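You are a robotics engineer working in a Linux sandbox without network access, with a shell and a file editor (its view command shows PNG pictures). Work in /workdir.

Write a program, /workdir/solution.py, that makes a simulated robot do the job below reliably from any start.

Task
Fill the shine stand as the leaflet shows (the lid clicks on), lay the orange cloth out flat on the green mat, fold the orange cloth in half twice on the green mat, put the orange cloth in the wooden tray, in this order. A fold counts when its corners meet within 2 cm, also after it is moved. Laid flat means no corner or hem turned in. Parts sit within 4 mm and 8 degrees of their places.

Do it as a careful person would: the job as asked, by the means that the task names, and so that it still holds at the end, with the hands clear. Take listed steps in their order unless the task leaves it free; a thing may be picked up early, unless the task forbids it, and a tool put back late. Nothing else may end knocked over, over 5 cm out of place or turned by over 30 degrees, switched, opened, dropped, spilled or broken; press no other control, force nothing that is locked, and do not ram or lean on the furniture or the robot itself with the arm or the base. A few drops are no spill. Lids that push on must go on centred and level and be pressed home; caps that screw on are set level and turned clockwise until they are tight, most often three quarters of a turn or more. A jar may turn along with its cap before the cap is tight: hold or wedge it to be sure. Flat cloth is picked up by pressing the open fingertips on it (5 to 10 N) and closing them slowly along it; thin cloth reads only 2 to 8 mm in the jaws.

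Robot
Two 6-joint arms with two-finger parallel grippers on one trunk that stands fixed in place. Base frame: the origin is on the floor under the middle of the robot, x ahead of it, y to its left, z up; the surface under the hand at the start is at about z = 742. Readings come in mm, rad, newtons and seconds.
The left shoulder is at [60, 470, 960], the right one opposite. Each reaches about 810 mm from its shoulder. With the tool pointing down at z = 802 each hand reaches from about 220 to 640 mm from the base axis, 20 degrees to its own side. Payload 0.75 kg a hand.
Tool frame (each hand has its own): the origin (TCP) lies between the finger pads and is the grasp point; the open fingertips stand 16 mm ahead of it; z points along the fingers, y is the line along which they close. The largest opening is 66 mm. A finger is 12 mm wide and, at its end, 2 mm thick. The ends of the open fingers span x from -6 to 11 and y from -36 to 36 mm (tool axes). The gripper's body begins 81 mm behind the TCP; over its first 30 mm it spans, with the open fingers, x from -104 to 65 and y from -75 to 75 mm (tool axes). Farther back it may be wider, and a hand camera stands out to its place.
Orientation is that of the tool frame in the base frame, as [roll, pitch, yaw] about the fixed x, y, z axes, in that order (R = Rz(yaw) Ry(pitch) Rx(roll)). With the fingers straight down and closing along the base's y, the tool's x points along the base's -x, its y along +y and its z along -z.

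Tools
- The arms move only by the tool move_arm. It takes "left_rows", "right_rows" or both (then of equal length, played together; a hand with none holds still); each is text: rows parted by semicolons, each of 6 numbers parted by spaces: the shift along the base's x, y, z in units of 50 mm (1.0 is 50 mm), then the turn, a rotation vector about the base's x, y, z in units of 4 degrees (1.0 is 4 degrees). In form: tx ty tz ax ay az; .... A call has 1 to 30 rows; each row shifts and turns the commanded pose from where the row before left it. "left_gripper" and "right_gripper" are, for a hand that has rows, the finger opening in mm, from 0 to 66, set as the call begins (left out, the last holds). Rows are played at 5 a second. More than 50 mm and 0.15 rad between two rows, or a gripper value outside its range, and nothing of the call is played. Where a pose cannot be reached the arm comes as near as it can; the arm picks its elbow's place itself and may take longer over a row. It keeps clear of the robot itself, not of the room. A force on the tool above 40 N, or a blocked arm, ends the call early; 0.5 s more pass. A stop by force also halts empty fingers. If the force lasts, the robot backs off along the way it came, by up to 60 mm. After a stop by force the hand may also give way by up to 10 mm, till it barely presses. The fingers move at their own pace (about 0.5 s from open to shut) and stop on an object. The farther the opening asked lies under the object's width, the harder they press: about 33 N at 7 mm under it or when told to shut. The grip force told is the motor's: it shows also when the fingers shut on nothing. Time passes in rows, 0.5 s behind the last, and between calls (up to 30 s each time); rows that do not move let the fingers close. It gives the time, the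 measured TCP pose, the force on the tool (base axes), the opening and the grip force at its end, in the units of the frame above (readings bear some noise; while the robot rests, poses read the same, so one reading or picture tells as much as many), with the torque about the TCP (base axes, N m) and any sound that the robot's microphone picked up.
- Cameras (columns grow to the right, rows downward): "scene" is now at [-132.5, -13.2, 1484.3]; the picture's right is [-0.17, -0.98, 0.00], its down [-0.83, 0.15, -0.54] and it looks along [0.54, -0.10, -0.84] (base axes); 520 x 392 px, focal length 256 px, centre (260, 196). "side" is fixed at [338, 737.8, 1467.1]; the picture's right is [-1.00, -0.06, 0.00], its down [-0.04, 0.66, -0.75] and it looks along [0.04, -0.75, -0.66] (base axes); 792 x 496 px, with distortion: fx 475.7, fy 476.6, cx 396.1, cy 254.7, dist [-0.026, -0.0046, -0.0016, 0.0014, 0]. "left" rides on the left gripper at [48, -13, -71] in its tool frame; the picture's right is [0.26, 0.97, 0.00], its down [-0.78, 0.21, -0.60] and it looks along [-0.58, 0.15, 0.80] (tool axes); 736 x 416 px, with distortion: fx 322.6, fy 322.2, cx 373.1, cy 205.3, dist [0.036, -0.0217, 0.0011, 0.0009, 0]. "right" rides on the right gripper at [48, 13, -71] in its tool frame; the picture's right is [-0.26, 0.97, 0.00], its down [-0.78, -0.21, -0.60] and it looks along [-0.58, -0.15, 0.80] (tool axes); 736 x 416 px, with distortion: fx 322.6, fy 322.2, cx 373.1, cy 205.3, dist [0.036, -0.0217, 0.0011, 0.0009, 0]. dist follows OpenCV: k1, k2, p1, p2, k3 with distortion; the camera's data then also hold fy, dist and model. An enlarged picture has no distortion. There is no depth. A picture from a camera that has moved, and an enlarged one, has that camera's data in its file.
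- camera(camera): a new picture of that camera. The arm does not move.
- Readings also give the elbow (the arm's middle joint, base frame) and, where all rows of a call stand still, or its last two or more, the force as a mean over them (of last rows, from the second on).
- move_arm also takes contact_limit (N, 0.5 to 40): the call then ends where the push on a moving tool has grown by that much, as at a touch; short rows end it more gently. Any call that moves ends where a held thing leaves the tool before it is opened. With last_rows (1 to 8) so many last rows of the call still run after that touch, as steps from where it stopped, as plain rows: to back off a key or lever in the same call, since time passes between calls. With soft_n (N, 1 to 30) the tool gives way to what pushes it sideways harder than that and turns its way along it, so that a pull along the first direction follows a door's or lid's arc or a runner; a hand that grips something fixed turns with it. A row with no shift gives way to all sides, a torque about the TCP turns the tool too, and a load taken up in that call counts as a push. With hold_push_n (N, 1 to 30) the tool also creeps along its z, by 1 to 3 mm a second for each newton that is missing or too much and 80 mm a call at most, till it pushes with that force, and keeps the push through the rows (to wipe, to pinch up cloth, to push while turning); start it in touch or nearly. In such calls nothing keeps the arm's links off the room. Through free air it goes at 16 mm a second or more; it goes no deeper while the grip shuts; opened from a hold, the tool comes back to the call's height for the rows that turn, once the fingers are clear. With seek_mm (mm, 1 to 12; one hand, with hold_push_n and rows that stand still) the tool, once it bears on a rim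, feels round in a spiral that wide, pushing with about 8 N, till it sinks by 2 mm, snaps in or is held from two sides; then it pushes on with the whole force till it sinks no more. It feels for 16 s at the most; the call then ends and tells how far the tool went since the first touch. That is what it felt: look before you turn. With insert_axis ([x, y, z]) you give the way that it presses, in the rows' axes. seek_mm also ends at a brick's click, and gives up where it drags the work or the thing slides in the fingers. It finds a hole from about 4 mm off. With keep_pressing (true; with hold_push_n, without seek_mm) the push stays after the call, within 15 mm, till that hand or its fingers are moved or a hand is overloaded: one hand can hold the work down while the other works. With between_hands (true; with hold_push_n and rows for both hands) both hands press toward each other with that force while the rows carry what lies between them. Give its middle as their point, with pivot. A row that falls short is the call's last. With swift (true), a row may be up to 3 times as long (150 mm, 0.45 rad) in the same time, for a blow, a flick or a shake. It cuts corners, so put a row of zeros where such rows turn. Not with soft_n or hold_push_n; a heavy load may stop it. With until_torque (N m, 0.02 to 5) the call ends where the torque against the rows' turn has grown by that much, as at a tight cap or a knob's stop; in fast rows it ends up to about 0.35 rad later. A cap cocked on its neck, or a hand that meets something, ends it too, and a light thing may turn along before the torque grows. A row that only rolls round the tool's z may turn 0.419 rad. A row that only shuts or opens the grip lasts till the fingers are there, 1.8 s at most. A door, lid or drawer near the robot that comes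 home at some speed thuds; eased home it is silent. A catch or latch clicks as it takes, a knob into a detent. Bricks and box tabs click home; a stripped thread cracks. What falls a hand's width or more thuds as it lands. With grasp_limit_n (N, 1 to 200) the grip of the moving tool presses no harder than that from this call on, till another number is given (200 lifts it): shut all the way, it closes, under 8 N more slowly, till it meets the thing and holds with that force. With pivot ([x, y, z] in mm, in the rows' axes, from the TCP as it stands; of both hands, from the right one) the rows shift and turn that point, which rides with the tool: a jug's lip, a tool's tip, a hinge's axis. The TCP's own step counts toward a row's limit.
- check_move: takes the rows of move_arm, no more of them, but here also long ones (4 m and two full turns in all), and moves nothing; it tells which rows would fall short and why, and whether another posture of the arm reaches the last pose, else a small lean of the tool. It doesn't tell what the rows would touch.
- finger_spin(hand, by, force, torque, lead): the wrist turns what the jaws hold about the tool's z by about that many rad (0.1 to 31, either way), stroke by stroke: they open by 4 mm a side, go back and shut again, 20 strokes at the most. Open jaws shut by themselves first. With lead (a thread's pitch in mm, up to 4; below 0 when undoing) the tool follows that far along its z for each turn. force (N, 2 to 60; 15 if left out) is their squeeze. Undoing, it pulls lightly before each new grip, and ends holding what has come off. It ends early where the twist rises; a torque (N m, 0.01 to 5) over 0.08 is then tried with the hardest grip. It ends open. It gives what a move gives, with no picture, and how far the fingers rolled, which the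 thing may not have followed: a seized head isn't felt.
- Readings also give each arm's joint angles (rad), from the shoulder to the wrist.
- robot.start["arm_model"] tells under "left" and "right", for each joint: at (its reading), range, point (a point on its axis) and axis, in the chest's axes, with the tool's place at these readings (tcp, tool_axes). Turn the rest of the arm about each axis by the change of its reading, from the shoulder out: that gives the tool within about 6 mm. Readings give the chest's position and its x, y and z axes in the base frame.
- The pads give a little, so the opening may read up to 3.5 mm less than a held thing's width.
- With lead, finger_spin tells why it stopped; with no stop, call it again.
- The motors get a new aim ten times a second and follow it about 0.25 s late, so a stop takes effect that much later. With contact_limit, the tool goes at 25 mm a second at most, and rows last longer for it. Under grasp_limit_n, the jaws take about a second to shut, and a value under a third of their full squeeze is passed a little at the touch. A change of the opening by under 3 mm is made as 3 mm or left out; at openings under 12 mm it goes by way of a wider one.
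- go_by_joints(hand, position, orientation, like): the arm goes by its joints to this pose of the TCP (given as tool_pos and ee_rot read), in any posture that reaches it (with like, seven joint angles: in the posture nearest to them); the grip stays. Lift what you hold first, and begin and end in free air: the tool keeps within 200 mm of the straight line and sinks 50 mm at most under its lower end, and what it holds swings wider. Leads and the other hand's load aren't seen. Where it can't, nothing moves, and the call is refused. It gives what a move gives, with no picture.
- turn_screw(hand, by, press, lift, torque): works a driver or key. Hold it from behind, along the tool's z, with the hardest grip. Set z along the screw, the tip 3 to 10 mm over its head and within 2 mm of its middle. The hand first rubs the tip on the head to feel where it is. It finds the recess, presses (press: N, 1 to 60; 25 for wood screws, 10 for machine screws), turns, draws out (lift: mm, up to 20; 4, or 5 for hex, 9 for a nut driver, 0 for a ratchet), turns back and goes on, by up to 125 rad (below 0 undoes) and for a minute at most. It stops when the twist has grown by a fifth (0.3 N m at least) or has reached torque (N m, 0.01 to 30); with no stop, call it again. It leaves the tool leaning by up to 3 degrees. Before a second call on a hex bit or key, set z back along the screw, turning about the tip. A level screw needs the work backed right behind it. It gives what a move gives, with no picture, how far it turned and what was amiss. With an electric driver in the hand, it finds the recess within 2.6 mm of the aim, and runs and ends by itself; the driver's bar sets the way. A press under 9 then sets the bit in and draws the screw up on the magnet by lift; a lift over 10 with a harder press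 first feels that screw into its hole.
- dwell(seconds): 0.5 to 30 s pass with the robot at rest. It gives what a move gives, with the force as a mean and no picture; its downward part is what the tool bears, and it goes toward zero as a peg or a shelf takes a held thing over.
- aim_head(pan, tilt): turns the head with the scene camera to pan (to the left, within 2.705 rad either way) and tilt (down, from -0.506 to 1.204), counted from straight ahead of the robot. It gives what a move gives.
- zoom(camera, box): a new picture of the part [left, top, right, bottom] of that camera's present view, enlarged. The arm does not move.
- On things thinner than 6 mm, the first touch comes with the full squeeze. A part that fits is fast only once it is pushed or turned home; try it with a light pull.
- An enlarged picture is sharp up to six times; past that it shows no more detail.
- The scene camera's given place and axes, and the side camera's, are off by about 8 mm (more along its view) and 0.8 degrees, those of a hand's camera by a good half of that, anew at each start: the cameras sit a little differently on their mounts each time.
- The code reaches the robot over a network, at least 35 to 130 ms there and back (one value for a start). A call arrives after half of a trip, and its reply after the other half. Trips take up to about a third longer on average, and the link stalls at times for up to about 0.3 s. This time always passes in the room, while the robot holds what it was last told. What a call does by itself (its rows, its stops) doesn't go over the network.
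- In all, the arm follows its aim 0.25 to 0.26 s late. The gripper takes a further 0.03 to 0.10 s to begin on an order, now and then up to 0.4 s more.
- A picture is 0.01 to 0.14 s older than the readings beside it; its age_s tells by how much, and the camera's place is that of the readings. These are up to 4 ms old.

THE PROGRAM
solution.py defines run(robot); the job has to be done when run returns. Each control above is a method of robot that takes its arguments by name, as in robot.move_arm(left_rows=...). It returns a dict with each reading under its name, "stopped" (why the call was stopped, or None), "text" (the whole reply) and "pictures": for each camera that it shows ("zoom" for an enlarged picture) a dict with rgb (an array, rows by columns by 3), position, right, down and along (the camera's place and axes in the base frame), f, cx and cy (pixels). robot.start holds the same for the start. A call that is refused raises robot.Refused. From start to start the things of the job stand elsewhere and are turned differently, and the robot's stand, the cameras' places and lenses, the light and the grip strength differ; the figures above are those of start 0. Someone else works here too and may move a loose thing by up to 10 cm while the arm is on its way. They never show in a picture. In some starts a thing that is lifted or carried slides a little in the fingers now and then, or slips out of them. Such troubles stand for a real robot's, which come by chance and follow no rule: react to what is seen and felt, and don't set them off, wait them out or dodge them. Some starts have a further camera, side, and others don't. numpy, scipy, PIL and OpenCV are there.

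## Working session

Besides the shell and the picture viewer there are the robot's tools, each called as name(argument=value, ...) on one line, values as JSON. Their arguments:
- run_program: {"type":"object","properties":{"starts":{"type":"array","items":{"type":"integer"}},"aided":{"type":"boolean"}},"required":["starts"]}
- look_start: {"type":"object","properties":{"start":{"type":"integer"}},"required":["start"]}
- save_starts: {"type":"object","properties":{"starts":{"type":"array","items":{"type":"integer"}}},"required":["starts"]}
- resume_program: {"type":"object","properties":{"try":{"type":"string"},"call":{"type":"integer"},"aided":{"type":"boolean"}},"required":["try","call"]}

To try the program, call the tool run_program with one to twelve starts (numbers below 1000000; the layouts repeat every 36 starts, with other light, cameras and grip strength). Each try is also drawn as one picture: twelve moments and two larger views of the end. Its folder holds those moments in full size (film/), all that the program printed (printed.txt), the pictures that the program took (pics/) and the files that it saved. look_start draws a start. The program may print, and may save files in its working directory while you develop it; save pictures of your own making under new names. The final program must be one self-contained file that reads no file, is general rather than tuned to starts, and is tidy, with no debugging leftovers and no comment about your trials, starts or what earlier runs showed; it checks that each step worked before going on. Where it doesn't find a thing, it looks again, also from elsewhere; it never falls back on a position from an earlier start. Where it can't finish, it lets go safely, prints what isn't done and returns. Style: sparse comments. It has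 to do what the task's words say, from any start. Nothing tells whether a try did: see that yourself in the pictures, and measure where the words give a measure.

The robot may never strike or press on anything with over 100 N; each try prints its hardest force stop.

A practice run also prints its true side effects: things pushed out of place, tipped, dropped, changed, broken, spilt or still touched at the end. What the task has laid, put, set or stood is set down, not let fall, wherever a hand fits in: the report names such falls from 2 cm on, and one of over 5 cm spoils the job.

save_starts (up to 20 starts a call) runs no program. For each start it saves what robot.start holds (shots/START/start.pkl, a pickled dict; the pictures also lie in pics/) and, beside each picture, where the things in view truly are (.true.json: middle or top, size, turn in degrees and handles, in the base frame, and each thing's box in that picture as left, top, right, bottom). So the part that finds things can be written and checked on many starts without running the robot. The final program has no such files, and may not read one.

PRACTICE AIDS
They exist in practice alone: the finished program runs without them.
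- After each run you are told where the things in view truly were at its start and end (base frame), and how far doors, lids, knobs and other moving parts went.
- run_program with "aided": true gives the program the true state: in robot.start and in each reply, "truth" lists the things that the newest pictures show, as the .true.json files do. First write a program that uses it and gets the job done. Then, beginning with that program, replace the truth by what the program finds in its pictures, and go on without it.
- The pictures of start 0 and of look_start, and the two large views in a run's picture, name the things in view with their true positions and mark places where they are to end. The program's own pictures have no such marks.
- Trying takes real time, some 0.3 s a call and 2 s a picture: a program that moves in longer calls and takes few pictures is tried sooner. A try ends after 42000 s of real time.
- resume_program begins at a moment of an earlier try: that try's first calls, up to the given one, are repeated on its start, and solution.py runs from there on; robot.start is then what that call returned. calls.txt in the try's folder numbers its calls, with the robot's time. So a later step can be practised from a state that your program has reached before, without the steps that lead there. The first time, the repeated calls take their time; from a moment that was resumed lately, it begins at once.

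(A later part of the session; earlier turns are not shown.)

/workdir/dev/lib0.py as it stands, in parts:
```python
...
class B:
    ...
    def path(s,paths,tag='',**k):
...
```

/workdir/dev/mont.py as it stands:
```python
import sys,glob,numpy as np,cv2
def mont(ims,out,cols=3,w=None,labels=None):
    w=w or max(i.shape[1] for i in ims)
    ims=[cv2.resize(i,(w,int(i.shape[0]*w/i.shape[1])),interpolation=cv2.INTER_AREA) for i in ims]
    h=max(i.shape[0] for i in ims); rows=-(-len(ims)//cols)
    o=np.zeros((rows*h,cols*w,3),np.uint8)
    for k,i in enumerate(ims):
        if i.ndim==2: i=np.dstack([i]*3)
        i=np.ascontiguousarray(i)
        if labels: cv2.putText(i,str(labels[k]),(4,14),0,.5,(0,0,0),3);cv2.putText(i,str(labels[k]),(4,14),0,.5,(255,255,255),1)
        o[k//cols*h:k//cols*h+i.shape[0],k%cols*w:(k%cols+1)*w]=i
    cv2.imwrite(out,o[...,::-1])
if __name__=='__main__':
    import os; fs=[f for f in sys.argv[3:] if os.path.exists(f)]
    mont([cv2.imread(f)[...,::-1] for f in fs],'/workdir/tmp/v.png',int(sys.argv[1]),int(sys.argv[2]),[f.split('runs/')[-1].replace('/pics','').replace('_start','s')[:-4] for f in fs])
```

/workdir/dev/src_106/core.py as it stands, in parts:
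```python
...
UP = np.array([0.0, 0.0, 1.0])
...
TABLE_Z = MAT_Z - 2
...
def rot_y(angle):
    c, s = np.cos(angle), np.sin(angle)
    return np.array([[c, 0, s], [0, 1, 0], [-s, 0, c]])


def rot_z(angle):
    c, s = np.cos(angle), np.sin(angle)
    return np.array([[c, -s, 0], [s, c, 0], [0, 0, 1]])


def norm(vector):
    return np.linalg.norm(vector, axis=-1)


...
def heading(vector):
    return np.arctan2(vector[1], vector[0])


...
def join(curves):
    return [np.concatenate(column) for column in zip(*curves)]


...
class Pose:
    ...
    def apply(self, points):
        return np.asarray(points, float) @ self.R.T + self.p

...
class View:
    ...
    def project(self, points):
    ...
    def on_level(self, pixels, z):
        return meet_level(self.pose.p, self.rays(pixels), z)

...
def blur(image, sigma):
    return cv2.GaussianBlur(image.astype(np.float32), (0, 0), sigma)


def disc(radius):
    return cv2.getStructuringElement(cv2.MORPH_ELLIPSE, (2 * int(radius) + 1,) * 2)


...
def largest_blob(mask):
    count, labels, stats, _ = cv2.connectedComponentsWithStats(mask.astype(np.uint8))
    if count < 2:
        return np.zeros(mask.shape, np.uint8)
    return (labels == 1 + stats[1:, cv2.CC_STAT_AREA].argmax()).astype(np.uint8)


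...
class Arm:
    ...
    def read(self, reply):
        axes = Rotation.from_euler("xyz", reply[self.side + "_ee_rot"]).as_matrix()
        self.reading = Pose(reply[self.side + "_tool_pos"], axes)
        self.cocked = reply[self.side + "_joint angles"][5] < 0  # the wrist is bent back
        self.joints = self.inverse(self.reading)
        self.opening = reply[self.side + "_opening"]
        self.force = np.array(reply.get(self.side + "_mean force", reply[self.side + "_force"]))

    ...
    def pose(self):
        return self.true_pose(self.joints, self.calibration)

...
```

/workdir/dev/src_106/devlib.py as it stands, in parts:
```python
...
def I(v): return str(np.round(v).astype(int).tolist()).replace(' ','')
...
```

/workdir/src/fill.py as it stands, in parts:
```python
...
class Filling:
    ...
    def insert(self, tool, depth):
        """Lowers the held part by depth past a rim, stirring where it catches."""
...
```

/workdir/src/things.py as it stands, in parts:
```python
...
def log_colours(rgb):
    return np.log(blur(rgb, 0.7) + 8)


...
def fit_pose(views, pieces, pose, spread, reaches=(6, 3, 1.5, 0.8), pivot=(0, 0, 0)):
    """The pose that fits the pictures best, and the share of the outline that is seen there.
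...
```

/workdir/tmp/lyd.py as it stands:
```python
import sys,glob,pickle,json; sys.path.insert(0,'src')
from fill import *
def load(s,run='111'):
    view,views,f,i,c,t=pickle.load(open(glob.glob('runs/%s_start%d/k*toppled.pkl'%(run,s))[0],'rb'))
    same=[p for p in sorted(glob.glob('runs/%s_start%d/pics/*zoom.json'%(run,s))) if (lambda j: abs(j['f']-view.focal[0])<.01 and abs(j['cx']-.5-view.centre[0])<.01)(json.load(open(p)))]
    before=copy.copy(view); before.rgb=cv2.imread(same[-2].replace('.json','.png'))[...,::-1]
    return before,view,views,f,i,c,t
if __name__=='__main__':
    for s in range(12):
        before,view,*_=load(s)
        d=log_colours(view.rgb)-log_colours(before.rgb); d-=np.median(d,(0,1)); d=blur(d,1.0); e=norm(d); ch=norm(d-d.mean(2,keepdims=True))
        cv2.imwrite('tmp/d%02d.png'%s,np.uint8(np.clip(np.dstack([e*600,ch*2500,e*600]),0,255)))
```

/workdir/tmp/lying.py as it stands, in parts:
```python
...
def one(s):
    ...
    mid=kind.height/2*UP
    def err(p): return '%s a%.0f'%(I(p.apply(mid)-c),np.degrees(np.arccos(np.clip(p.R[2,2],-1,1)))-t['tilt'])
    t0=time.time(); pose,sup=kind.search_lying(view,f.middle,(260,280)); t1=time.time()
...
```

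```bash
cd /workdir && cat src/core.py src/clear.py src/main.py
```

```text
import copy
from contextlib import suppress

import cv2
import numpy as np
from scipy import ndimage
from scipy.optimize import least_squares
from scipy.spatial.transform import Rotation

# ---------------------------------------------------------------- geometry (mm, rad)

UP = np.array([0.0, 0.0, 1.0])
TOOL_DOWN = np.diag([-1.0, 1.0, -1.0])
POSE_SCALE = np.array([1, 1, 1, 0.003, 0.003, 0.003])
MAT_Z = 742.0
TABLE_Z = MAT_Z - 2


def rot(vector):
    return cv2.Rodrigues(np.asarray(vector, float))[0]


def rotvec(matrix):
    return Rotation.from_matrix(matrix).as_rotvec()


def rot_y(angle):
    c, s = np.cos(angle), np.sin(angle)
    return np.array([[c, 0, s], [0, 1, 0], [-s, 0, c]])


def rot_z(angle):
    c, s = np.cos(angle), np.sin(angle)
    return np.array([[c, -s, 0], [s, c, 0], [0, 0, 1]])


def norm(vector):
    return np.linalg.norm(vector, axis=-1)


def unit(vector):
    vector = np.asarray(vector, float)
    return vector / (norm(vector)[..., None] + 1e-12)


def wrap(angle, period=2 * np.pi):
    return (angle + period / 2) % period - period / 2


def heading(vector):
    return np.arctan2(vector[1], vector[0])


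def towards(angle):
    return np.array([np.cos(angle), np.sin(angle), 0.0])


def at_height(point, z):
    return np.array([point[0], point[1], z], float)


def meet_level(origin, rays, z):
    return origin + rays * ((z - origin[2]) / np.minimum(rays[..., 2], -0.02))[..., None]


def segment(a, b, count):
    """Points along a line, and its direction at each."""
    a, b = np.array(a, float), np.array(b, float)
    steps = (np.arange(count)[:, None] + 0.5) / count
    return a + steps * (b - a), np.tile(unit(b - a), (count, 1))


def join(curves):
    return [np.concatenate(column) for column in zip(*curves)]


def rectangle(centre, half_x, half_y, count, trim=0.0):
    signs = np.array([[1, 1, 0], [-1, 1, 0], [-1, -1, 0], [1, -1, 0]])
    corners = centre + signs * [half_x, half_y, 0]
    return join(segment(a + trim * unit(b - a), b - trim * unit(b - a), count)
                for a, b in zip(corners, np.roll(corners, -1, 0)))


def circle(centre, radius, count):
    a = np.arange(count) * 2 * np.pi / count
    return (centre + radius * np.c_[np.cos(a), np.sin(a), 0 * a],
            np.c_[-np.sin(a), np.cos(a), 0 * a])


def box_distance(points, half, radius):
    """Signed distance in the plane from a rectangle that is grown by radius."""
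    out = np.abs(points[..., :2]) - half
    return norm(np.maximum(out, 0)) + np.minimum(out.max(-1), 0) - radius


class Pose:
    def __init__(self, position, axes=None):
        self.p = np.array(position, float)
        self.R = np.eye(3) if axes is None else axes

    def __matmul__(self, other):
        return Pose(self.apply(other.p), self.R @ other.R)

    def apply(self, points):
        return np.asarray(points, float) @ self.R.T + self.p

    def local(self, points):
        return (np.asarray(points, float) - self.p) @ self.R

    def inverse(self):
        return Pose(-self.p @ self.R, self.R.T)

    def shifted(self, shift):
        return Pose(self.p + shift, self.R)

    def turned(self, angle):
        return Pose(self.p, self.R @ rot_z(angle))

    def moved(self, twist):
        return Pose(self.p + twist[:3], rot(twist[3:6]) @ self.R)

    def twist_to(self, other):
        return np.r_[other.p - self.p, rotvec(other.R @ self.R.T)]

    @property
    def yaw(self):
        return heading(self.R[:, 1]) - np.pi / 2


class Trouble(Exception):
    """A step that could not be done."""


# ---------------------------------------------------------------- pictures

class View:
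    """A picture with the camera that took it."""

    def __init__(self, picture):
        self.rgb = picture["rgb"]
        u, _, v = np.linalg.svd(np.c_[picture["right"], picture["down"], picture["along"]])
        self.pose = Pose(picture["position"], u @ v)
        self.focal = np.array([picture["f"], picture.get("fy", picture["f"])])
        self.centre = np.array([picture["cx"], picture["cy"]]) - 0.5
        self.dist = np.array(picture.get("dist", np.zeros(5)), float)
        self.size = np.array(self.rgb.shape[1::-1])
        self.hidden = np.zeros(self.rgb.shape[:2], np.uint8)

    def placed(self, pose):
        view = copy.copy(self)
        view.pose = pose
        return view

    def moved(self, twist):
        return self.placed(self.pose.moved(twist))

    def project(self, points):
        local = self.pose.local(points)
        depth = np.maximum(local[..., 2], 1e-3)
        x, y = local[..., 0] / depth, local[..., 1] / depth
        if self.dist.any():
            k1, k2, p1, p2, k3 = self.dist
            r = np.minimum(x * x + y * y, 2.2)
            gain = 1 + r * (k1 + r * (k2 + r * k3))
            a, b = np.clip(x, -2, 2), np.clip(y, -2, 2)
            x = x * gain + 2 * p1 * a * b + p2 * (r + 2 * a * a)
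            y = y * gain + p1 * (r + 2 * b * b) + 2 * p2 * a * b
        return np.stack([x, y], -1) * self.focal + self.centre

    def rays(self, pixels):
        flat = (np.asarray(pixels, float) - self.centre) / self.focal
        if self.dist.any():
            flat = cv2.undistortPoints(flat.reshape(-1, 1, 2), np.eye(3), self.dist).reshape(flat.shape)
        return np.concatenate([flat, np.ones(flat.shape[:-1] + (1,))], -1) @ self.pose.R.T

    def on_level(self, pixels, z):
        return meet_level(self.pose.p, self.rays(pixels), z)

    def inside(self, pixels, margin=0):
        return ((pixels >= margin) & (pixels <= self.size - 1 - margin)).all(-1)

    def scale(self, points):
        """Pixels to the millimetre."""
        return self.focal[0] / np.maximum(self.pose.local(points)[..., 2], 1.0)

    def across(self, points, tangents):
        """Pixels of points on a curve, and the curve's normals in the picture."""
        pixels = self.project(points)
        along = unit(self.project(points + 0.2 * tangents) - pixels)
        return pixels, np.c_[-along[:, 1], along[:, 0]]


def sample(image, pixels):
    shape = pixels.shape[:-1]
    grid = np.clip(pixels, -9999, 9999).reshape(-1, shape[-1], 2).astype(np.float32)
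    values = cv2.remap(image, grid[..., 0], grid[..., 1], cv2.INTER_LINEAR, borderMode=cv2.BORDER_REPLICATE)
    return values.reshape(shape + image.shape[2:])


def blur(image, sigma):
    return cv2.GaussianBlur(image.astype(np.float32), (0, 0), sigma)


def disc(radius):
    return cv2.getStructuringElement(cv2.MORPH_ELLIPSE, (2 * int(radius) + 1,) * 2)


def profiles(image, pixels, normals, offsets, spread=(0,)):
    """The image across a curve at each of its pixels, averaged a little along it."""
    along = np.c_[normals[:, 1], -normals[:, 0]][:, None]
    lines = pixels[:, None] + offsets[:, None] * normals[:, None]
    return np.mean([sample(image, lines + step * along) for step in spread], 0)


def peaks(scores, offsets):
    """Offset and height of the highest peak in each row."""
    best = np.clip(scores.argmax(1), 1, len(offsets) - 2)
    a, b, c = (scores[np.arange(len(scores)), best + k] for k in (-1, 0, 1))
    part = np.clip(0.5 * (a - c) / np.minimum(a - 2 * b + c, -1e-9), -1, 1)
    return offsets[best] + part * (offsets[1] - offsets[0]), np.where((b >= a) & (b >= c), b, 0)


def greenness(rgb):
    smooth = blur(rgb, 0.7) + 6
    red, green, blue = np.moveaxis(smooth, -1, 0)
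    return (green - red - 2 * np.maximum(blue - 1.15 * green, 0)) / (green + red)


def largest_blob(mask):
    count, labels, stats, _ = cv2.connectedComponentsWithStats(mask.astype(np.uint8))
    if count < 2:
        return np.zeros(mask.shape, np.uint8)
    return (labels == 1 + stats[1:, cv2.CC_STAT_AREA].argmax()).astype(np.uint8)


def outline(mask):
    contours = cv2.findContours(mask.astype(np.uint8), cv2.RETR_EXTERNAL, cv2.CHAIN_APPROX_NONE)[0]
    return max(contours, key=cv2.contourArea)[:, 0].astype(float)


def solve(residuals, start, scale, **options):
    """Robust least squares with steps sized by scale."""
    scale = np.asarray(scale, float)

    def jacobian(x):
        here = residuals(x)
        return np.array([(residuals(x + step) - here) / step.sum() for step in np.diag(scale * 0.1)]).T

    options = {"loss": "soft_l1", "max_nfev": 25, "xtol": 1e-4, "ftol": 1e-5, **options}
    return least_squares(residuals, start, jacobian, x_scale=scale, **options)


# ---------------------------------------------------------------- arms

UPPER_ARM, ELBOW_OFFSET, FOREARM, HAND = 305.85, 0.196, 300.0, 200.0
STIFFNESS = np.array([300e3, 300e3, 220e3, 100e3, 100e3, 30e3])  # N mm / rad
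FINGERTIP = np.array([3.0, 0.0, 16.0])
# Calibration: joint zeros, camera shift and turn on its mount, shift of the shoulder.
CALIBRATION_SPREAD = np.array([0.025, 0.01, 0.01, 0.05, 0.04, 0.05, 4, 4, 4, 0.008, 0.008, 0.008, 14, 14, 2.5])


class Arm:
    def __init__(self, side, start):
        self.side = side
        model = start["arm_model"][side]
        self.shoulder = np.round(np.add(model["point"][1], start["chest position"]))
        self.sense = np.sign(model["axis"][0][2])
        self.limits = np.delete(model["range"], 2, 0)
        self.calibration = np.zeros(15)
        # How far each joint's command has to lead it while it turns backward, and forward.
        self.lead = np.array([[-3, -26, -23, -4, -5, -8], [3, -4, 0, 4, 5, 8]]) / 1000
        self.drift = np.zeros(6)
        self.push = np.zeros(3)
        self.read(start)
        self.mount_as_read = self.reading.inverse() @ View(start["pictures"][side]).pose
        self.command = self.reading
        self.aim = self.pose

    def read(self, reply):
        axes = Rotation.from_euler("xyz", reply[self.side + "_ee_rot"]).as_matrix()
        self.reading = Pose(reply[self.side + "_tool_pos"], axes)
        self.cocked = reply[self.side + "_joint angles"][5] < 0  # the wrist is bent back
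        self.joints = self.inverse(self.reading)
        self.opening = reply[self.side + "_opening"]
        self.force = np.array(reply.get(self.side + "_mean force", reply[self.side + "_force"]))

    def chain(self, q):
        """Tool pose, and a point and the direction of each joint's axis."""
        waist = rot_z(self.sense * q[0])
        elbow = self.shoulder + waist @ rot_y(q[1] + ELBOW_OFFSET) @ UP * UPPER_ARM
        forearm = waist @ rot_y(q[1] + q[2]) @ rot_z(self.sense * q[3])
        wrist = elbow + forearm[:, 2] * FOREARM
        axes = forearm @ rot_y(q[4]) @ rot_z(self.sense * q[5])
        points = [self.shoulder, self.shoulder, elbow, wrist, wrist, wrist]
        directions = [self.sense * UP, waist[:, 1], waist[:, 1], self.sense * forearm[:, 2],
                      forearm[:, 1], self.sense * axes[:, 2]]
        return Pose(wrist + axes[:, 2] * HAND, axes), np.array(points), np.array(directions)

    def forward(self, q):
        return self.chain(q)[0]

    def inverse(self, pose):
        wrist = pose.p - pose.R[:, 2] * HAND - self.shoulder
        span = min(norm(wrist), UPPER_ARM + FOREARM - 0.01)
        lift = np.arccos((span ** 2 + UPPER_ARM ** 2 - FOREARM ** 2) / (2 * span * UPPER_ARM))
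        bend = np.arccos((span ** 2 - UPPER_ARM ** 2 - FOREARM ** 2) / (2 * UPPER_ARM * FOREARM))
        q0 = heading(wrist)
        q1 = np.arctan2(norm(wrist[:2]), wrist[2]) - lift - ELBOW_OFFSET
        q2 = bend + ELBOW_OFFSET
        m = (rot_z(q0) @ rot_y(q1 + q2)).T @ pose.R
        q3, q4, q5 = heading(m[:, 2]), np.arccos(np.clip(m[2, 2], -1, 1)), np.arctan2(m[2, 1], -m[2, 0])
        if self.cocked:
            q3, q4, q5 = wrap(q3 + np.pi), -q4, wrap(q5 + np.pi)
        return np.array([self.sense * q0, q1, q2, self.sense * q3, q4, self.sense * q5])

    def true_pose(self, q, calibration):
        return self.forward(q + calibration[:6]).shifted(calibration[12:])

    def mount(self, calibration):
        return self.mount_as_read.moved(calibration[6:12])

    def camera(self, q, calibration):
        return self.true_pose(q, calibration) @ self.mount(calibration)

    @property
    def pose(self):
        return self.true_pose(self.joints, self.calibration)

    def joints_for(self, pose):
        return self.inverse(pose.shifted(-self.calibration[12:])) - self.calibration[:6]

    def reaches(self, pose, margin=12.0):
        wrist = pose.p - pose.R[:, 2] * HAND - self.calibration[12:]
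        return norm(wrist - self.shoulder) < UPPER_ARM + FOREARM - margin

    def overreach(self, wrists, ways):
        """By about how many mm the wrist's places, with the tool along ways, lie beyond easy reach."""
        wrists = wrists - self.shoulder - self.calibration[12:]
        span, out = norm(wrists), unit(wrists * [1, 1, 0])
        lift = np.arccos(np.minimum(span / (UPPER_ARM + FOREARM), 1))
        pitch = np.arccos(wrists[..., 2] / span)
        forearm = out * np.sin(pitch + lift)[..., None] + UP * np.cos(pitch + lift)[..., None]
        bend = np.arccos(np.clip((forearm * ways).sum(-1), -1, 1))
        return np.max([0 * span, span - UPPER_ARM - FOREARM + 17, 200 * (0.2 - bend),
                       150 * (pitch - lift - ELBOW_OFFSET - self.calibration[1] - self.limits[1, 1] + 0.04)], 0)

    def can_take(self, pose):
        q = self.joints_for(pose)
        return (self.reaches(pose) and q[4] > 0.25
                and (q > self.limits[:, 0] + 0.08).all() and (q < self.limits[:, 1] - 0.08).all())

    def outward(self, point):
        return heading(np.asarray(point) - self.shoulder)

    def tool(self, point, yaw, lean=0.0):
        """The tool at point, turned by yaw, its fingers leaning away from the shoulder."""
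        out = self.outward(point)
        return Pose(point, rot_z(out) @ rot_y(-lean) @ rot_z(yaw - out) @ TOOL_DOWN)

    @property
    def home(self):
        return self.tool(self.shoulder + [230, 0, 70], 0.0)

    def eased(self, pose, margin=14.0):
        """The pose, leaning further where the arm would not reach it."""
        lean = rot(0.03 * np.cross(towards(self.outward(pose.p)), UP))
        for _ in range(50):
            if not self.reaches(pose, margin):
                pose = Pose(pose.p, lean @ pose.R)
        return pose

    def unwound(self, pose):
        """The pose, rolled back where the last joint would come to its end."""
        roll = self.joints[5] + wrap(self.joints_for(pose)[5] - self.joints[5])
        excess = roll - np.clip(roll, *(self.limits[5] + [0.07, -0.07]))
        return pose.turned(-self.sense * excess)

    def easy_tool(self, point, yaw, lean=0.0):
        return self.eased(self.tool(point, yaw, lean), 25)

    def straightened(self, pose, bend):
        """The pose, swung about the fingertips till the wrist is bent by just that much."""
        tip = pose.apply(FINGERTIP)
        line, long = tip - self.shoulder - self.calibration[12:], FOREARM + HAND + FINGERTIP[2]
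        steeper = np.arccos((norm(line) ** 2 + long ** 2 - UPPER_ARM ** 2) / (2 * norm(line) * long))
        way = rot((steeper + bend * FOREARM / long) * unit(np.cross(UP, line))) @ unit(line)
        axes = rot(unit(np.cross(pose.R[:, 2], way)) * np.arccos(pose.R[:, 2] @ way)) @ pose.R
        return Pose(tip - axes @ FINGERTIP, axes)

    def give(self, pose):
        """How far each joint yields to a force at the tool."""
        _, points, directions = self.chain(self.joints_for(pose))
        return np.cross(directions, pose.p - points) / STIFFNESS[:, None]

    def straining(self, pose, force):
        """The pose to aim at so as to push with force while held at pose."""
        return self.true_pose(self.joints_for(pose) + self.give(pose) @ force, self.calibration)

    def row(self, pose, push):
        """The next row, allowing for the sag, friction and give of the joints."""
        q, levers = self.joints_for(pose), self.give(pose)
        change = q - self.joints_for(self.aim) + levers @ (push - self.push)
        self.drift = np.clip(self.drift + change / 0.0015, -1, 1)
        backward, forward = self.lead[0] - [0, 0.02 * (np.sin(q[1]) - 0.2), 0, 0, 0, 0], self.lead[1]
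        lead = backward + (forward - backward) * (self.drift + 1) / 2
        twist = self.command.twist_to(self.forward(q + lead + levers @ push))
        twist /= max(1, norm(twist[:3]) / 49.5, norm(twist[3:]) / 0.148)
        self.command, self.aim, self.push = self.command.moved(twist), pose, push
        return " ".join("%.5f" % v for v in np.r_[twist[:3] / 50, np.degrees(twist[3:]) / 4])

    def learn(self):
        """Adapts the leads to what a move in free air fell short by."""
        miss = np.clip(self.joints_for(self.aim) - self.joints, -0.008, 0.008)
        self.lead += 0.45 * miss * np.array([self.drift < -0.7, self.drift > 0.7])

    def aim_anew(self):
        """Lets the next move begin where the tool really is."""
        self.aim, self.drift = self.pose, np.zeros(6)

    def restart(self, command):
        self.aim_anew()
        self.command, self.push = command, np.zeros(3)

    def line(self, start, goal, count):
        """Poses along a straight line; the tool turns the way that the wrist allows."""
        def split(pose):
            swing = np.cross(-UP, pose.R[:, 2])
            swing = unit(swing) * np.arccos(np.clip(-pose.R[2, 2], -1, 1))
            out = self.outward(pose.p)
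            return np.r_[pose.p, swing, out + wrap(Pose(pose.p, rot(-swing) @ pose.R).yaw - out)]

        a, b = split(start), split(goal)
        if abs(wrap(b[6] - a[6])) < 1:
            b[6] = a[6] + wrap(b[6] - a[6])
        count = max(count, int(np.ceil(norm((b - a)[3:]) / 0.125)))
        return [Pose(v[:3], rot(v[3:6]) @ rot_z(v[6]) @ TOOL_DOWN) for v in np.linspace(a, b, count + 1)[1:]]


class Rig:
    """The robot, in a frame in which the mat lies level."""

    def __init__(self, robot):
        self.robot = robot
        self.left, self.right = self.arms = [Arm(side, robot.start) for side in ("left", "right")]
        self.head, self.obstacles = None, []
        self.reply = robot.start
        self.snaps = 0

    def take(self, reply):
        self.reply = reply
        self.snaps += any(line.startswith("heard") and ("snap" in line or "click" in line)
                          for line in reply["text"].splitlines())
        for arm in self.arms:
            arm.read(reply)
        return reply

    def play(self, paths, grip=None, push=None, free=True, **options):
        """Plays equally long lists of poses; each hand's push (N) goes over to push on the way."""
        count = len(next(iter(paths.values())))
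        pushes = {arm: np.linspace(arm.push, np.zeros(3) if push is None else push, count + 1)[1:] for arm in paths}
        for first in range(0, count, 30):
            call = dict(options)
            for arm, poses in paths.items():
                rows = map(arm.row, poses[first:first + 30], pushes[arm][first:first + 30])
                call[arm.side + "_rows"] = ";".join(rows)
                if grip is not None:
                    call[arm.side + "_gripper"] = float(grip[arm] if isinstance(grip, dict) else grip)
            reply = self.take(self.robot.move_arm(**call))
            if reply["stopped"] or "out of reach" in reply["text"]:
                for arm in paths:
                    self.jump(arm, arm.pose.shifted(2 * UP), arm.cocked)
                return False
        if free and push is None:
            for arm in paths:
                arm.learn()
        return True

    def move(self, routes, step=40.0, rows=1, rest=0, **options):
        """Moves each hand through its list of poses in straight lines, step mm a row."""
        paths = {arm: [arm.aim] for arm in routes}
        for goals in zip(*routes.values()):
            legs = [(arm, paths[arm][-1], goal) for arm, goal in zip(routes, goals)]
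            count = max(len(arm.line(a, b, max(rows, int(np.ceil(norm(b.p - a.p) / step))))) for arm, a, b in legs)
            for arm, a, b in legs:
                paths[arm] += arm.line(a, b, count)
        return self.play({arm: path[1:] + path[-1:] * rest for arm, path in paths.items()}, **options)

    def settle(self, goals, tolerance=1.0, tries=4):
        """Corrects the hands in free air until they are at their goals."""
        for _ in range(tries):
            off = [arm for arm, goal in goals.items()
                   if norm(arm.pose.twist_to(goal) * [1, 1, 0.5, 50, 50, 20]) > tolerance]
            if not off:
                break
            for arm in off:
                arm.aim_anew()
            self.move({arm: [goals[arm]] for arm in off}, step=10, rest=1)

    def jump(self, arm, pose, cocked=False):
        """An absolute move, after which the commanded pose is known."""
        arm.cocked = cocked
        q = arm.joints_for(pose) + arm.lead.mean(0)
        command = arm.forward(q)
        try:
            done = not self.take(self.robot.go_by_joints(
                hand=arm.side, position=command.p.tolist(), like=np.insert(q, 2, 0).tolist(),
                orientation=Rotation.from_matrix(command.R).as_euler("xyz").tolist()))["stopped"]
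        except self.robot.Refused:
            done = False
            arm.read(self.reply)
        arm.restart(command if done else arm.reading)
        return done

    def jump_near(self, arm, pose, cocked=False):
        shifts = [0, 0, 0], [0, -30, 40], [30, -60, 80], [-40, 0, 100]
        return any(self.jump(arm, pose.shifted(shift), cocked) for shift in shifts)

    def park(self, *arms):
        for arm in arms or self.arms:
            if arm.cocked or abs(arm.joints[3] + arm.joints[5]) > 2.8:
                self.jump_near(arm, arm.home)
        self.move({arm: [arm.home] for arm in arms or self.arms})

    def head_view(self, point, radius):
        """An enlarged picture from the head that reaches radius mm to each side of point."""
        size = self.head.size
        half = np.minimum(radius * self.head.scale(point) * size / size[0], size / 2)
        centre = np.clip(self.head.project(point), half, size - half)
        box = [float(v) for v in np.r_[centre - half, centre + half]]
        return View(self.robot.zoom(camera="scene", box=box)["pictures"]["zoom"]).placed(self.head.pose)
from core import *

# ---------------------------------------------------------------- clearance

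class Solid:
    """An upright box with rounded upright edges, from the table to top; a cylinder if half is zero."""

    def __init__(self, pose, half, radius, top):
        self.pose, self.half, self.radius, self.top = pose, np.array(half, float), radius, top

    def covers(self, point):
        return box_distance(self.pose.local(point), self.half, self.radius) < 0

    def distance(self, points):
        side = box_distance(self.pose.local(points), self.half, self.radius)
        above = points[:, 2] - self.top
        return np.where((side > 0) & (above > 0), np.hypot(side, above), np.maximum(side, above))


def post(point, radius, top):
    return Solid(Pose(point), (0, 0), radius, top)


def block(low, high, pitch=14.0):
    axes = [np.linspace(a, b, int(np.ceil(abs(b - a) / pitch)) + 1) for a, b in zip(low, high)]
    return np.stack(np.meshgrid(*axes), -1).reshape(-1, 3)


HAND_BODY = [block((-38, -76, -112), (32, 76, -78)), block((-110, -24, -160), (-38, 24, -81)),
             block((30, -30, -90), (64, 30, -56)), block((-40, -38, -230), (36, 38, -112), 24)]


def hand_pieces(opening):
    """The hand as convex clouds of points in the tool's frame."""
    finger = np.concatenate([block((-5 - 0.32 * back, opening / 2, 16 - back),
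                                   (10 + 0.28 * back, opening / 2 + min(2.5 + 0.57 * back, 42), 16 - back), 7)
                             for back in (0, 4, 9, 16, 25, 36, 49, 64, 80)])
    return [finger, finger * [1, -1, 1]] + HAND_BODY


def hand_points(opening):
    return np.concatenate(hand_pieces(opening))


def hide_arm(view, arm):
    """Marks what the arm covers in a picture from the head."""
    shoulder, elbow, wrist = (block(point - 35, point + 35, 70) + arm.calibration[12:]
                              for point in arm.chain(arm.joints + arm.calibration[:6])[1][1:4])
    links = [np.r_[shoulder, elbow], np.r_[elbow, wrist]]
    for points in links + [arm.pose.apply(piece) for piece in hand_pieces(arm.opening)]:
        cv2.fillConvexPoly(view.hidden, cv2.convexHull(np.int32(np.clip(view.project(points), -9999, 9999))), 1)


def clearance(pose, solids, points):
    points = pose.apply(points)
    return min([solid.distance(points).min() for solid in solids], default=999.0)
from fill import *
from cloth import *

# ---------------------------------------------------------------- the job

def get_ready(rig):
    """Finds the mat and calibrates the cameras and the hands on it."""
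    for arm in rig.arms:
        rig.jump(arm, arm.home)
    mat = find_mat(rig)
    calibrate_hands(rig, mat)
    rig.park()
    return recentre(rig, mat)


def run(robot):
    robot = Proxy(robot)  # DEV
    rig = Rig(robot)
    to_do = ["fill the shine stand", "lay the cloth flat and fold it twice", "put the cloth in the tray"]
    try:
        mat = get_ready(rig)
        TM.append(np.array(robot.truth['green mat']['top'])); side_init(rig)  # DEV
        filling = Filling(rig, mat)
        filling.fill()
        to_do.pop(0)
        rig.obstacles = filling.solids()[1:]
        folding = Folding(rig, mat)
        folding.fold()
        to_do.pop(0)
        folding.put_away()
        print("The job is done.")
        log('DONE')  # DEV
    except (Trouble, robot.Refused) as trouble:
        print("Stopped: %s. Not done: %s." % (trouble, "; ".join(to_do)))
        log('TROUBLE', trouble)  # DEV
        let_go(rig)
```

```bash
cd /workdir && cat > tmp/lying2.py <<'EOF'
import sys,glob,pickle,time; sys.path.insert(0,'src'); sys.path.insert(0,'tmp')
from fill import *
from lyd import load
from multiprocessing import Pool
def changed(f,part,before,view,thr=0.05):
    change = log_colours(view.rgb) - log_colours(before.rgb)
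    change = blur(change - np.median(change, (0, 1)), 1.0)
    tinted = norm(change - change.mean(2, keepdims=True)) + 0.1*norm(change)
    mask = np.uint8(tinted > thr) & (view.hidden == 0) & (before.hidden == 0)
    old = np.zeros_like(mask)
    cv2.fillConvexPoly(old, cv2.convexHull(np.int32(view.project(part.pose.apply(part.points)))), 1)
    mask &= 1 - cv2.dilate(old, disc(3))
    mask = cv2.morphologyEx(mask, cv2.MORPH_CLOSE, disc(3))
    return mask
def one(s):
    before,view,views,f,i,c,t=load(s); part=f.parts[i]; kind=part.kind
    mid=kind.height/2*UP
    def err(p): return '%s a%.0f'%(I(p.apply(mid)-c),np.degrees(np.arccos(np.clip(p.R[2,2],-1,1)))-t['tilt'])
    mask=changed(f,part,before,view)
    blob=largest_blob(mask)
    im=view.rgb.copy(); im[mask>0]=im[mask>0]//2+np.uint8([0,0,127]); im[blob>0]=view.rgb[blob>0]//2+np.uint8([127,0,127])
    px=view.project(c).astype(int); lo=np.maximum(px-130,0)
    cv2.imwrite('tmp/d%02d.png'%s,np.hstack([x[lo[1]:lo[1]+260,lo[0]:lo[0]+260,::-1] for x in (view.rgb,im)]))
    spots=view.on_level(np.argwhere(blob)[:,::-1],TABLE_Z+kind.radius)
    axis=np.linalg.svd(spots-spots.mean(0),full_matrices=False)[2][0]
    along=(spots-spots.mean(0))@axis
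    centre=spots.mean(0)+axis*(along.max()+along.min())/2
    out='%2d %-6s tilt %.0f z %.0f len %.0f %s'%(s,kind.name,t['tilt'],c[2]-TABLE_Z,np.ptp(along),I(centre-c))
    t0=time.time()
    fits=[fit_pose(views+[view],kind.pieces,Pose(view.on_level(view.project(centre),TABLE_Z+kind.radius+h),rot_z(heading(sg*axis))@rot_y(np.pi/2))@Pose(-mid),[5,5,5,.15,.15,0],(14,9,6,3,1.5),mid) for h in (0,9,18) for sg in (1,-1)]
    fits.sort(key=lambda x:-x[1])
    out+=' | '+'  '.join('%.2f %s'%(s_,err(p)) for p,s_ in fits[:3])+' %.1fs'%(time.time()-t0)
    return out
if __name__=='__main__':
    for r in Pool(6).map(one,range(12)): print(r)
EOF
python3 tmp/lying2.py && python3 dev/mont.py 3 520 tmp/d0*.png tmp/d1[01].png
```

```text
 0 bottle tilt 90 z 16 len 99 [1,-2,0] | 0.90 [-1,-1,0] a-1  0.90 [-1,-1,0] a-1  0.89 [-1,-1,0] a-1 1.7s
 1 dauber tilt 85 z 10 len 120 [-8,-3,3] | 0.54 [-1,1,-1] a-2  0.53 [-1,1,-1] a-2  0.24 [-20,-9,38] a-3 1.2s
 2 bottle tilt 91 z 15 len 82 [-5,2,1] | 0.77 [0,0,0] a-1  0.77 [0,0,0] a-1  0.75 [0,0,0] a-0 1.0s
 3 dauber tilt 102 z 24 len 131 [5,1,-11] | 0.33 [0,1,0] a1  0.31 [1,2,-4] a-4  0.26 [1,4,-10] a-12 1.2s
 4 bottle tilt 90 z 34 len 141 [35,27,-18] | 0.35 [14,28,14] a-7  0.33 [14,28,14] a-7  0.27 [18,32,13] a29 1.6s
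 5 dauber tilt 85 z 10 len 131 [3,-1,3] | 0.42 [2,1,0] a-2  0.41 [2,1,0] a-2  0.38 [2,1,-1] a-1 1.4s
 6 bottle tilt 77 z 41 len 116 [16,10,-25] | 0.69 [0,0,0] a-2  0.68 [0,0,0] a-2  0.35 [7,4,-1] a-12 1.0s
 7 dauber tilt 85 z 10 len 116 [-6,-3,3] | 0.47 [0,0,2] a1  0.46 [0,0,2] a1  0.27 [-34,-7,22] a-31 1.2s
 8 bottle tilt 91 z 33 len 87 [13,6,-17] | 0.82 [0,0,1] a1  0.82 [0,0,1] a1  0.82 [0,0,1] a1 0.8s
 9 dauber tilt 85 z 10 len 119 [-6,-6,3] | 0.59 [0,1,0] a-0  0.57 [0,1,0] a-0  0.26 [-29,-15,15] a-32 1.1s
10 bottle tilt 89 z 34 len 82 [10,4,-18] | 0.74 [1,0,0] a-1  0.74 [1,0,0] a-0  0.73 [1,0,0] a-1 1.0s
11 dauber tilt 72 z 21 len 124 [6,1,-8] | 0.43 [1,0,0] a-1  0.43 [1,0,0] a-1  0.26 [6,2,-7] a8 0.8s
```

View /workdir/tmp/v.png

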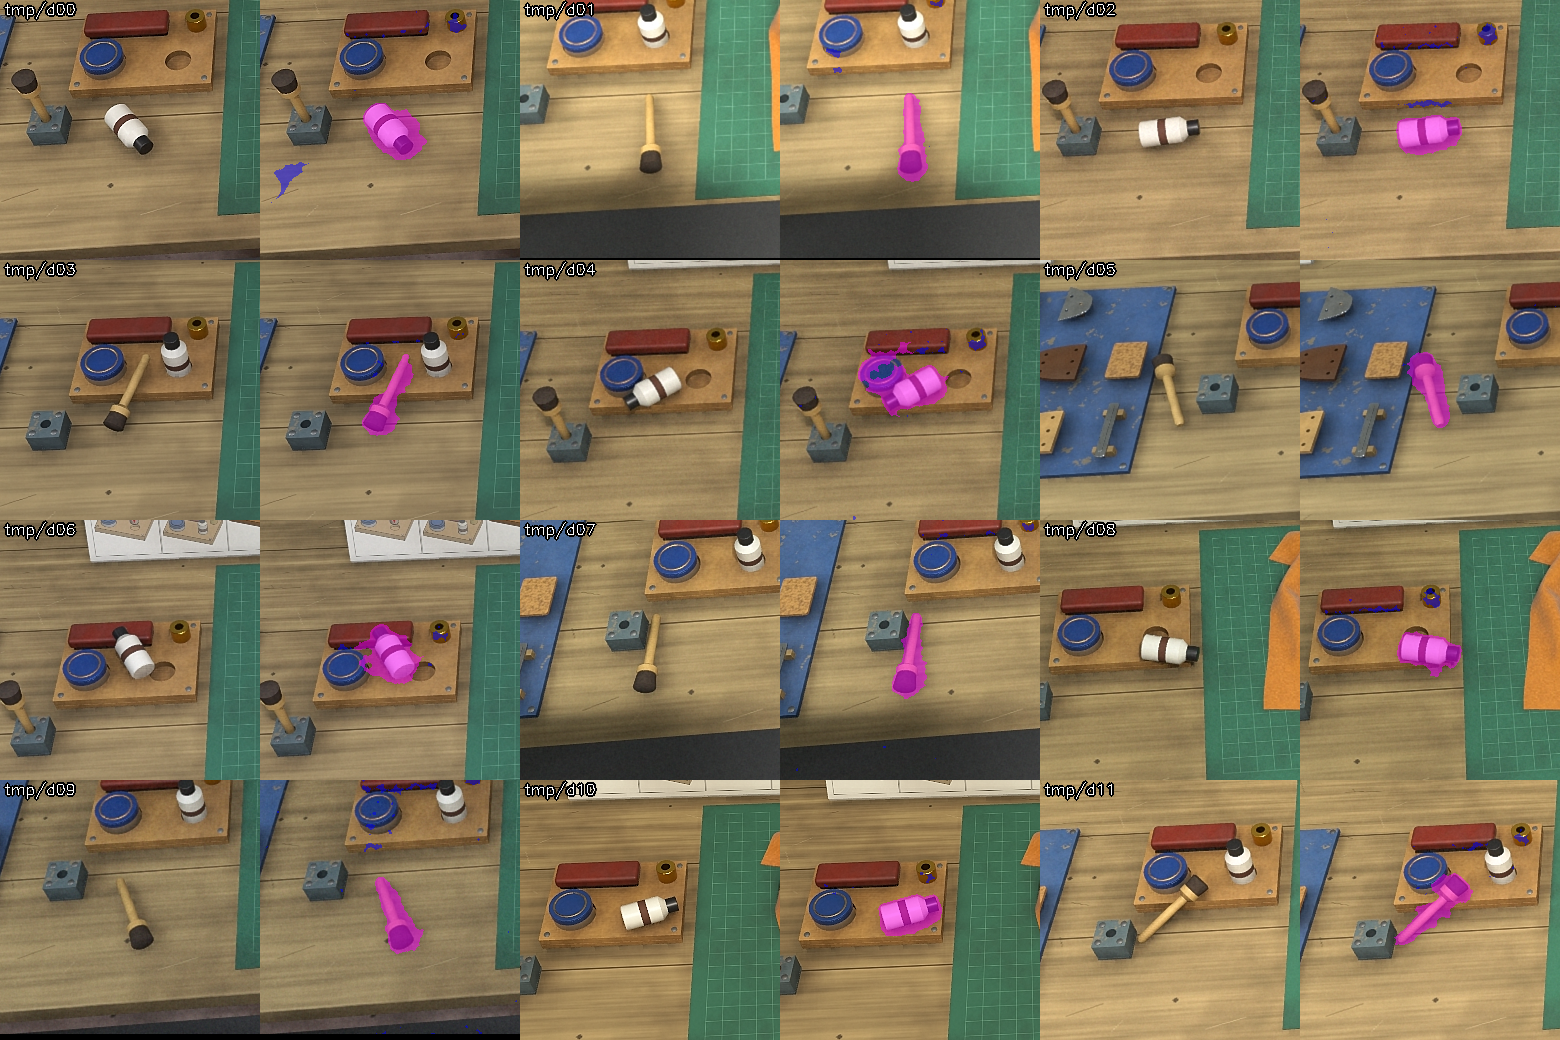

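```bash
cd /workdir && python3 - <<'EOF'
s=open('tmp/lying2.py').read()
a=s.index("    change = log_colours(view.rgb)"); b=s.index("    old = np.zeros_like")
s=s[:a]+"""    change = np.log((blur(view.rgb, 1.2) + 30) / (blur(before.rgb, 1.2) + 30))
    change -= np.median(change, (0, 1))
    mask = np.uint8(change.std(2) + 0.05 * norm(change) > float(sys.argv[1])) & (view.hidden == 0)
"""+s[b:]
open('tmp/lying2.py','w').write(s)
EOF
for t in 0.03 0.04 0.05; do python3 tmp/lying2.py $t; echo; done; python3 tmp/lying2.py 0.035 >/dev/null; python3 dev/mont.py 3 520 tmp/d0*.png tmp/d1[01].png
```

```text
 0 bottle tilt 90 z 16 len 98 [0,0,0] | 0.90 [-1,-1,0] a-1  0.90 [-1,-1,0] a-1  0.89 [-1,-1,0] a-1 1.0s
 1 dauber tilt 85 z 10 len 118 [-8,-2,3] | 0.55 [-1,1,-1] a-2  0.54 [-1,1,-1] a-2  0.24 [-11,0,-10] a-26 1.5s
 2 bottle tilt 91 z 15 len 81 [-5,3,1] | 0.77 [0,0,0] a-1  0.76 [0,0,0] a-1  0.76 [0,0,0] a-0 1.6s
 3 dauber tilt 102 z 24 len 130 [5,1,-11] | 0.33 [0,1,0] a1  0.26 [1,4,-10] a-12  0.26 [1,4,-10] a-12 1.6s
 4 bottle tilt 90 z 34 len 100 [18,14,-18] | 0.96 [0,0,0] a0  0.47 [5,2,-4] a7  0.34 [9,4,-6] a5 1.5s
 5 dauber tilt 85 z 10 len 129 [3,-1,3] | 0.43 [2,1,1] a-3  0.40 [2,1,0] a-2  0.39 [3,1,-1] a-1 1.4s
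 6 bottle tilt 77 z 41 len 115 [17,9,-25] | 0.70 [0,0,0] a-2  0.68 [-1,0,0] a-2  0.38 [7,4,-1] a-11 1.4s
 7 dauber tilt 85 z 10 len 114 [-6,-2,3] | 0.48 [0,0,2] a1  0.46 [0,0,2] a1  0.27 [-34,-7,22] a-31 1.3s
 8 bottle tilt 91 z 33 len 85 [13,6,-17] | 0.82 [0,0,1] a1  0.82 [0,0,1] a1  0.81 [0,0,1] a1 1.2s
 9 dauber tilt 85 z 10 len 113 [-5,-4,3] | 0.58 [0,1,0] a-0  0.58 [0,1,0] a-0  0.26 [-29,-15,15] a-33 1.3s
10 bottle tilt 89 z 34 len 80 [11,4,-18] | 0.75 [1,0,0] a-1  0.74 [1,0,0] a-0  0.73 [1,0,0] a-1 1.2s
11 dauber tilt 72 z 21 len 123 [6,1,-8] | 0.44 [1,-1,0] a-0  0.42 [1,0,0] a-1  0.41 [1,0,0] a-1 1.1s

 0 bottle tilt 90 z 16 len 95 [1,1,0] | 0.90 [-1,-1,0] a-1  0.90 [-1,-1,0] a-1  0.89 [-1,-1,0] a-1 1.4s
 1 dauber tilt 85 z 10 len 115 [-7,-2,3] | 0.53 [-1,1,-1] a-2  0.53 [-1,1,-1] a-2  0.20 [-11,0,-8] a-25 1.3s
 2 bottle tilt 91 z 15 len 79 [-4,2,1] | 0.77 [0,0,0] a-1  0.77 [0,0,0] a-1  0.74 [0,0,0] a1 1.4s
 3 dauber tilt 102 z 24 len 127 [6,3,-11] | 0.33 [0,1,-1] a-0  0.30 [1,1,-1] a-0  0.20 [2,8,-8] a-10 1.4s
 4 bottle tilt 90 z 34 len 92 [18,11,-18] | 0.97 [0,0,0] a0  0.95 [0,0,-1] a1  0.34 [8,3,-4] a5 1.5s
 5 dauber tilt 85 z 10 len 128 [3,0,3] | 0.42 [2,1,0] a-3  0.40 [3,1,-1] a-1  0.37 [2,1,-1] a-1 1.3s
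 6 bottle tilt 77 z 41 len 112 [20,7,-25] | 0.69 [-1,0,0] a-2  0.68 [-1,0,1] a-2  0.36 [7,4,-1] a-11 1.0s
 7 dauber tilt 85 z 10 len 111 [-6,-1,3] | 0.48 [0,0,2] a1  0.47 [0,0,2] a1  0.47 [0,0,2] a1 1.3s
 8 bottle tilt 91 z 33 len 84 [14,5,-17] | 0.82 [0,0,1] a1  0.82 [0,0,1] a1  0.82 [0,0,1] a1 0.9s
 9 dauber tilt 85 z 10 len 110 [-5,-3,3] | 0.58 [0,1,0] a-0  0.58 [0,1,0] a-0  0.27 [-29,-15,15] a-32 1.3s
10 bottle tilt 89 z 34 len 78 [12,4,-18] | 0.74 [1,0,0] a-1  0.74 [1,0,0] a-0  0.73 [1,0,0] a-1 1.2s
11 dauber tilt 72 z 21 len 118 [9,1,-8] | 0.45 [1,-1,0] a-1  0.44 [1,-1,0] a-0  0.44 [1,-1,0] a-1 1.3s

 0 bottle tilt 90 z 16 len 93 [1,2,0] | 0.90 [-1,-1,0] a-1  0.90 [-1,-1,0] a-1  0.90 [-1,-1,0] a-1 1.5s
 1 dauber tilt 85 z 10 len 110 [-6,-1,3] | 0.54 [-1,1,-1] a-2  0.54 [-1,1,-1] a-2  0.21 [-2,2,-15] a-18 1.2s
 2 bottle tilt 91 z 15 len 78 [-3,3,1] | 0.77 [0,0,0] a-1  0.77 [0,0,0] a-1  0.75 [0,0,0] a-0 1.3s
 3 dauber tilt 102 z 24 len 118 [3,6,-11] | 0.28 [3,10,3] a6  0.27 [3,10,3] a6  0.26 [3,10,3] a6 1.3s
 4 bottle tilt 90 z 34 len 81 [17,7,-18] | 0.96 [0,0,0] a0  0.96 [0,0,0] a0  0.95 [0,0,0] a0 1.5s
 5 dauber tilt 85 z 10 len 126 [3,0,3] | 0.43 [3,1,-1] a-1  0.39 [3,1,-1] a-1  0.39 [3,1,-1] a-1 1.3s
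 6 bottle tilt 77 z 41 len 109 [20,7,-25] | 0.70 [0,0,0] a-2  0.68 [-1,0,0] a-2  0.36 [7,4,-1] a-11 1.3s
 7 dauber tilt 85 z 10 len 109 [-5,-1,3] | 0.48 [0,0,2] a1  0.47 [0,0,2] a1  0.47 [0,0,2] a1 1.4s
 8 bottle tilt 91 z 33 len 83 [14,5,-17] | 0.82 [0,0,1] a1  0.82 [0,0,1] a1  0.82 [0,0,1] a1 1.2s
 9 dauber tilt 85 z 10 len 108 [-5,-3,3] | 0.58 [0,1,0] a-0  0.58 [0,1,0] a-0  0.28 [-29,-15,15] a-32 1.3s
10 bottle tilt 89 z 34 len 77 [13,4,-18] | 0.75 [1,0,0] a-1  0.74 [1,0,0] a-0  0.73 [1,0,0] a-1 1.2s
11 dauber tilt 72 z 21 len 117 [9,1,-8] | 0.46 [1,-1,0] a-1  0.44 [1,-1,0] a-0  0.42 [1,0,0] a-1 1.1s
```

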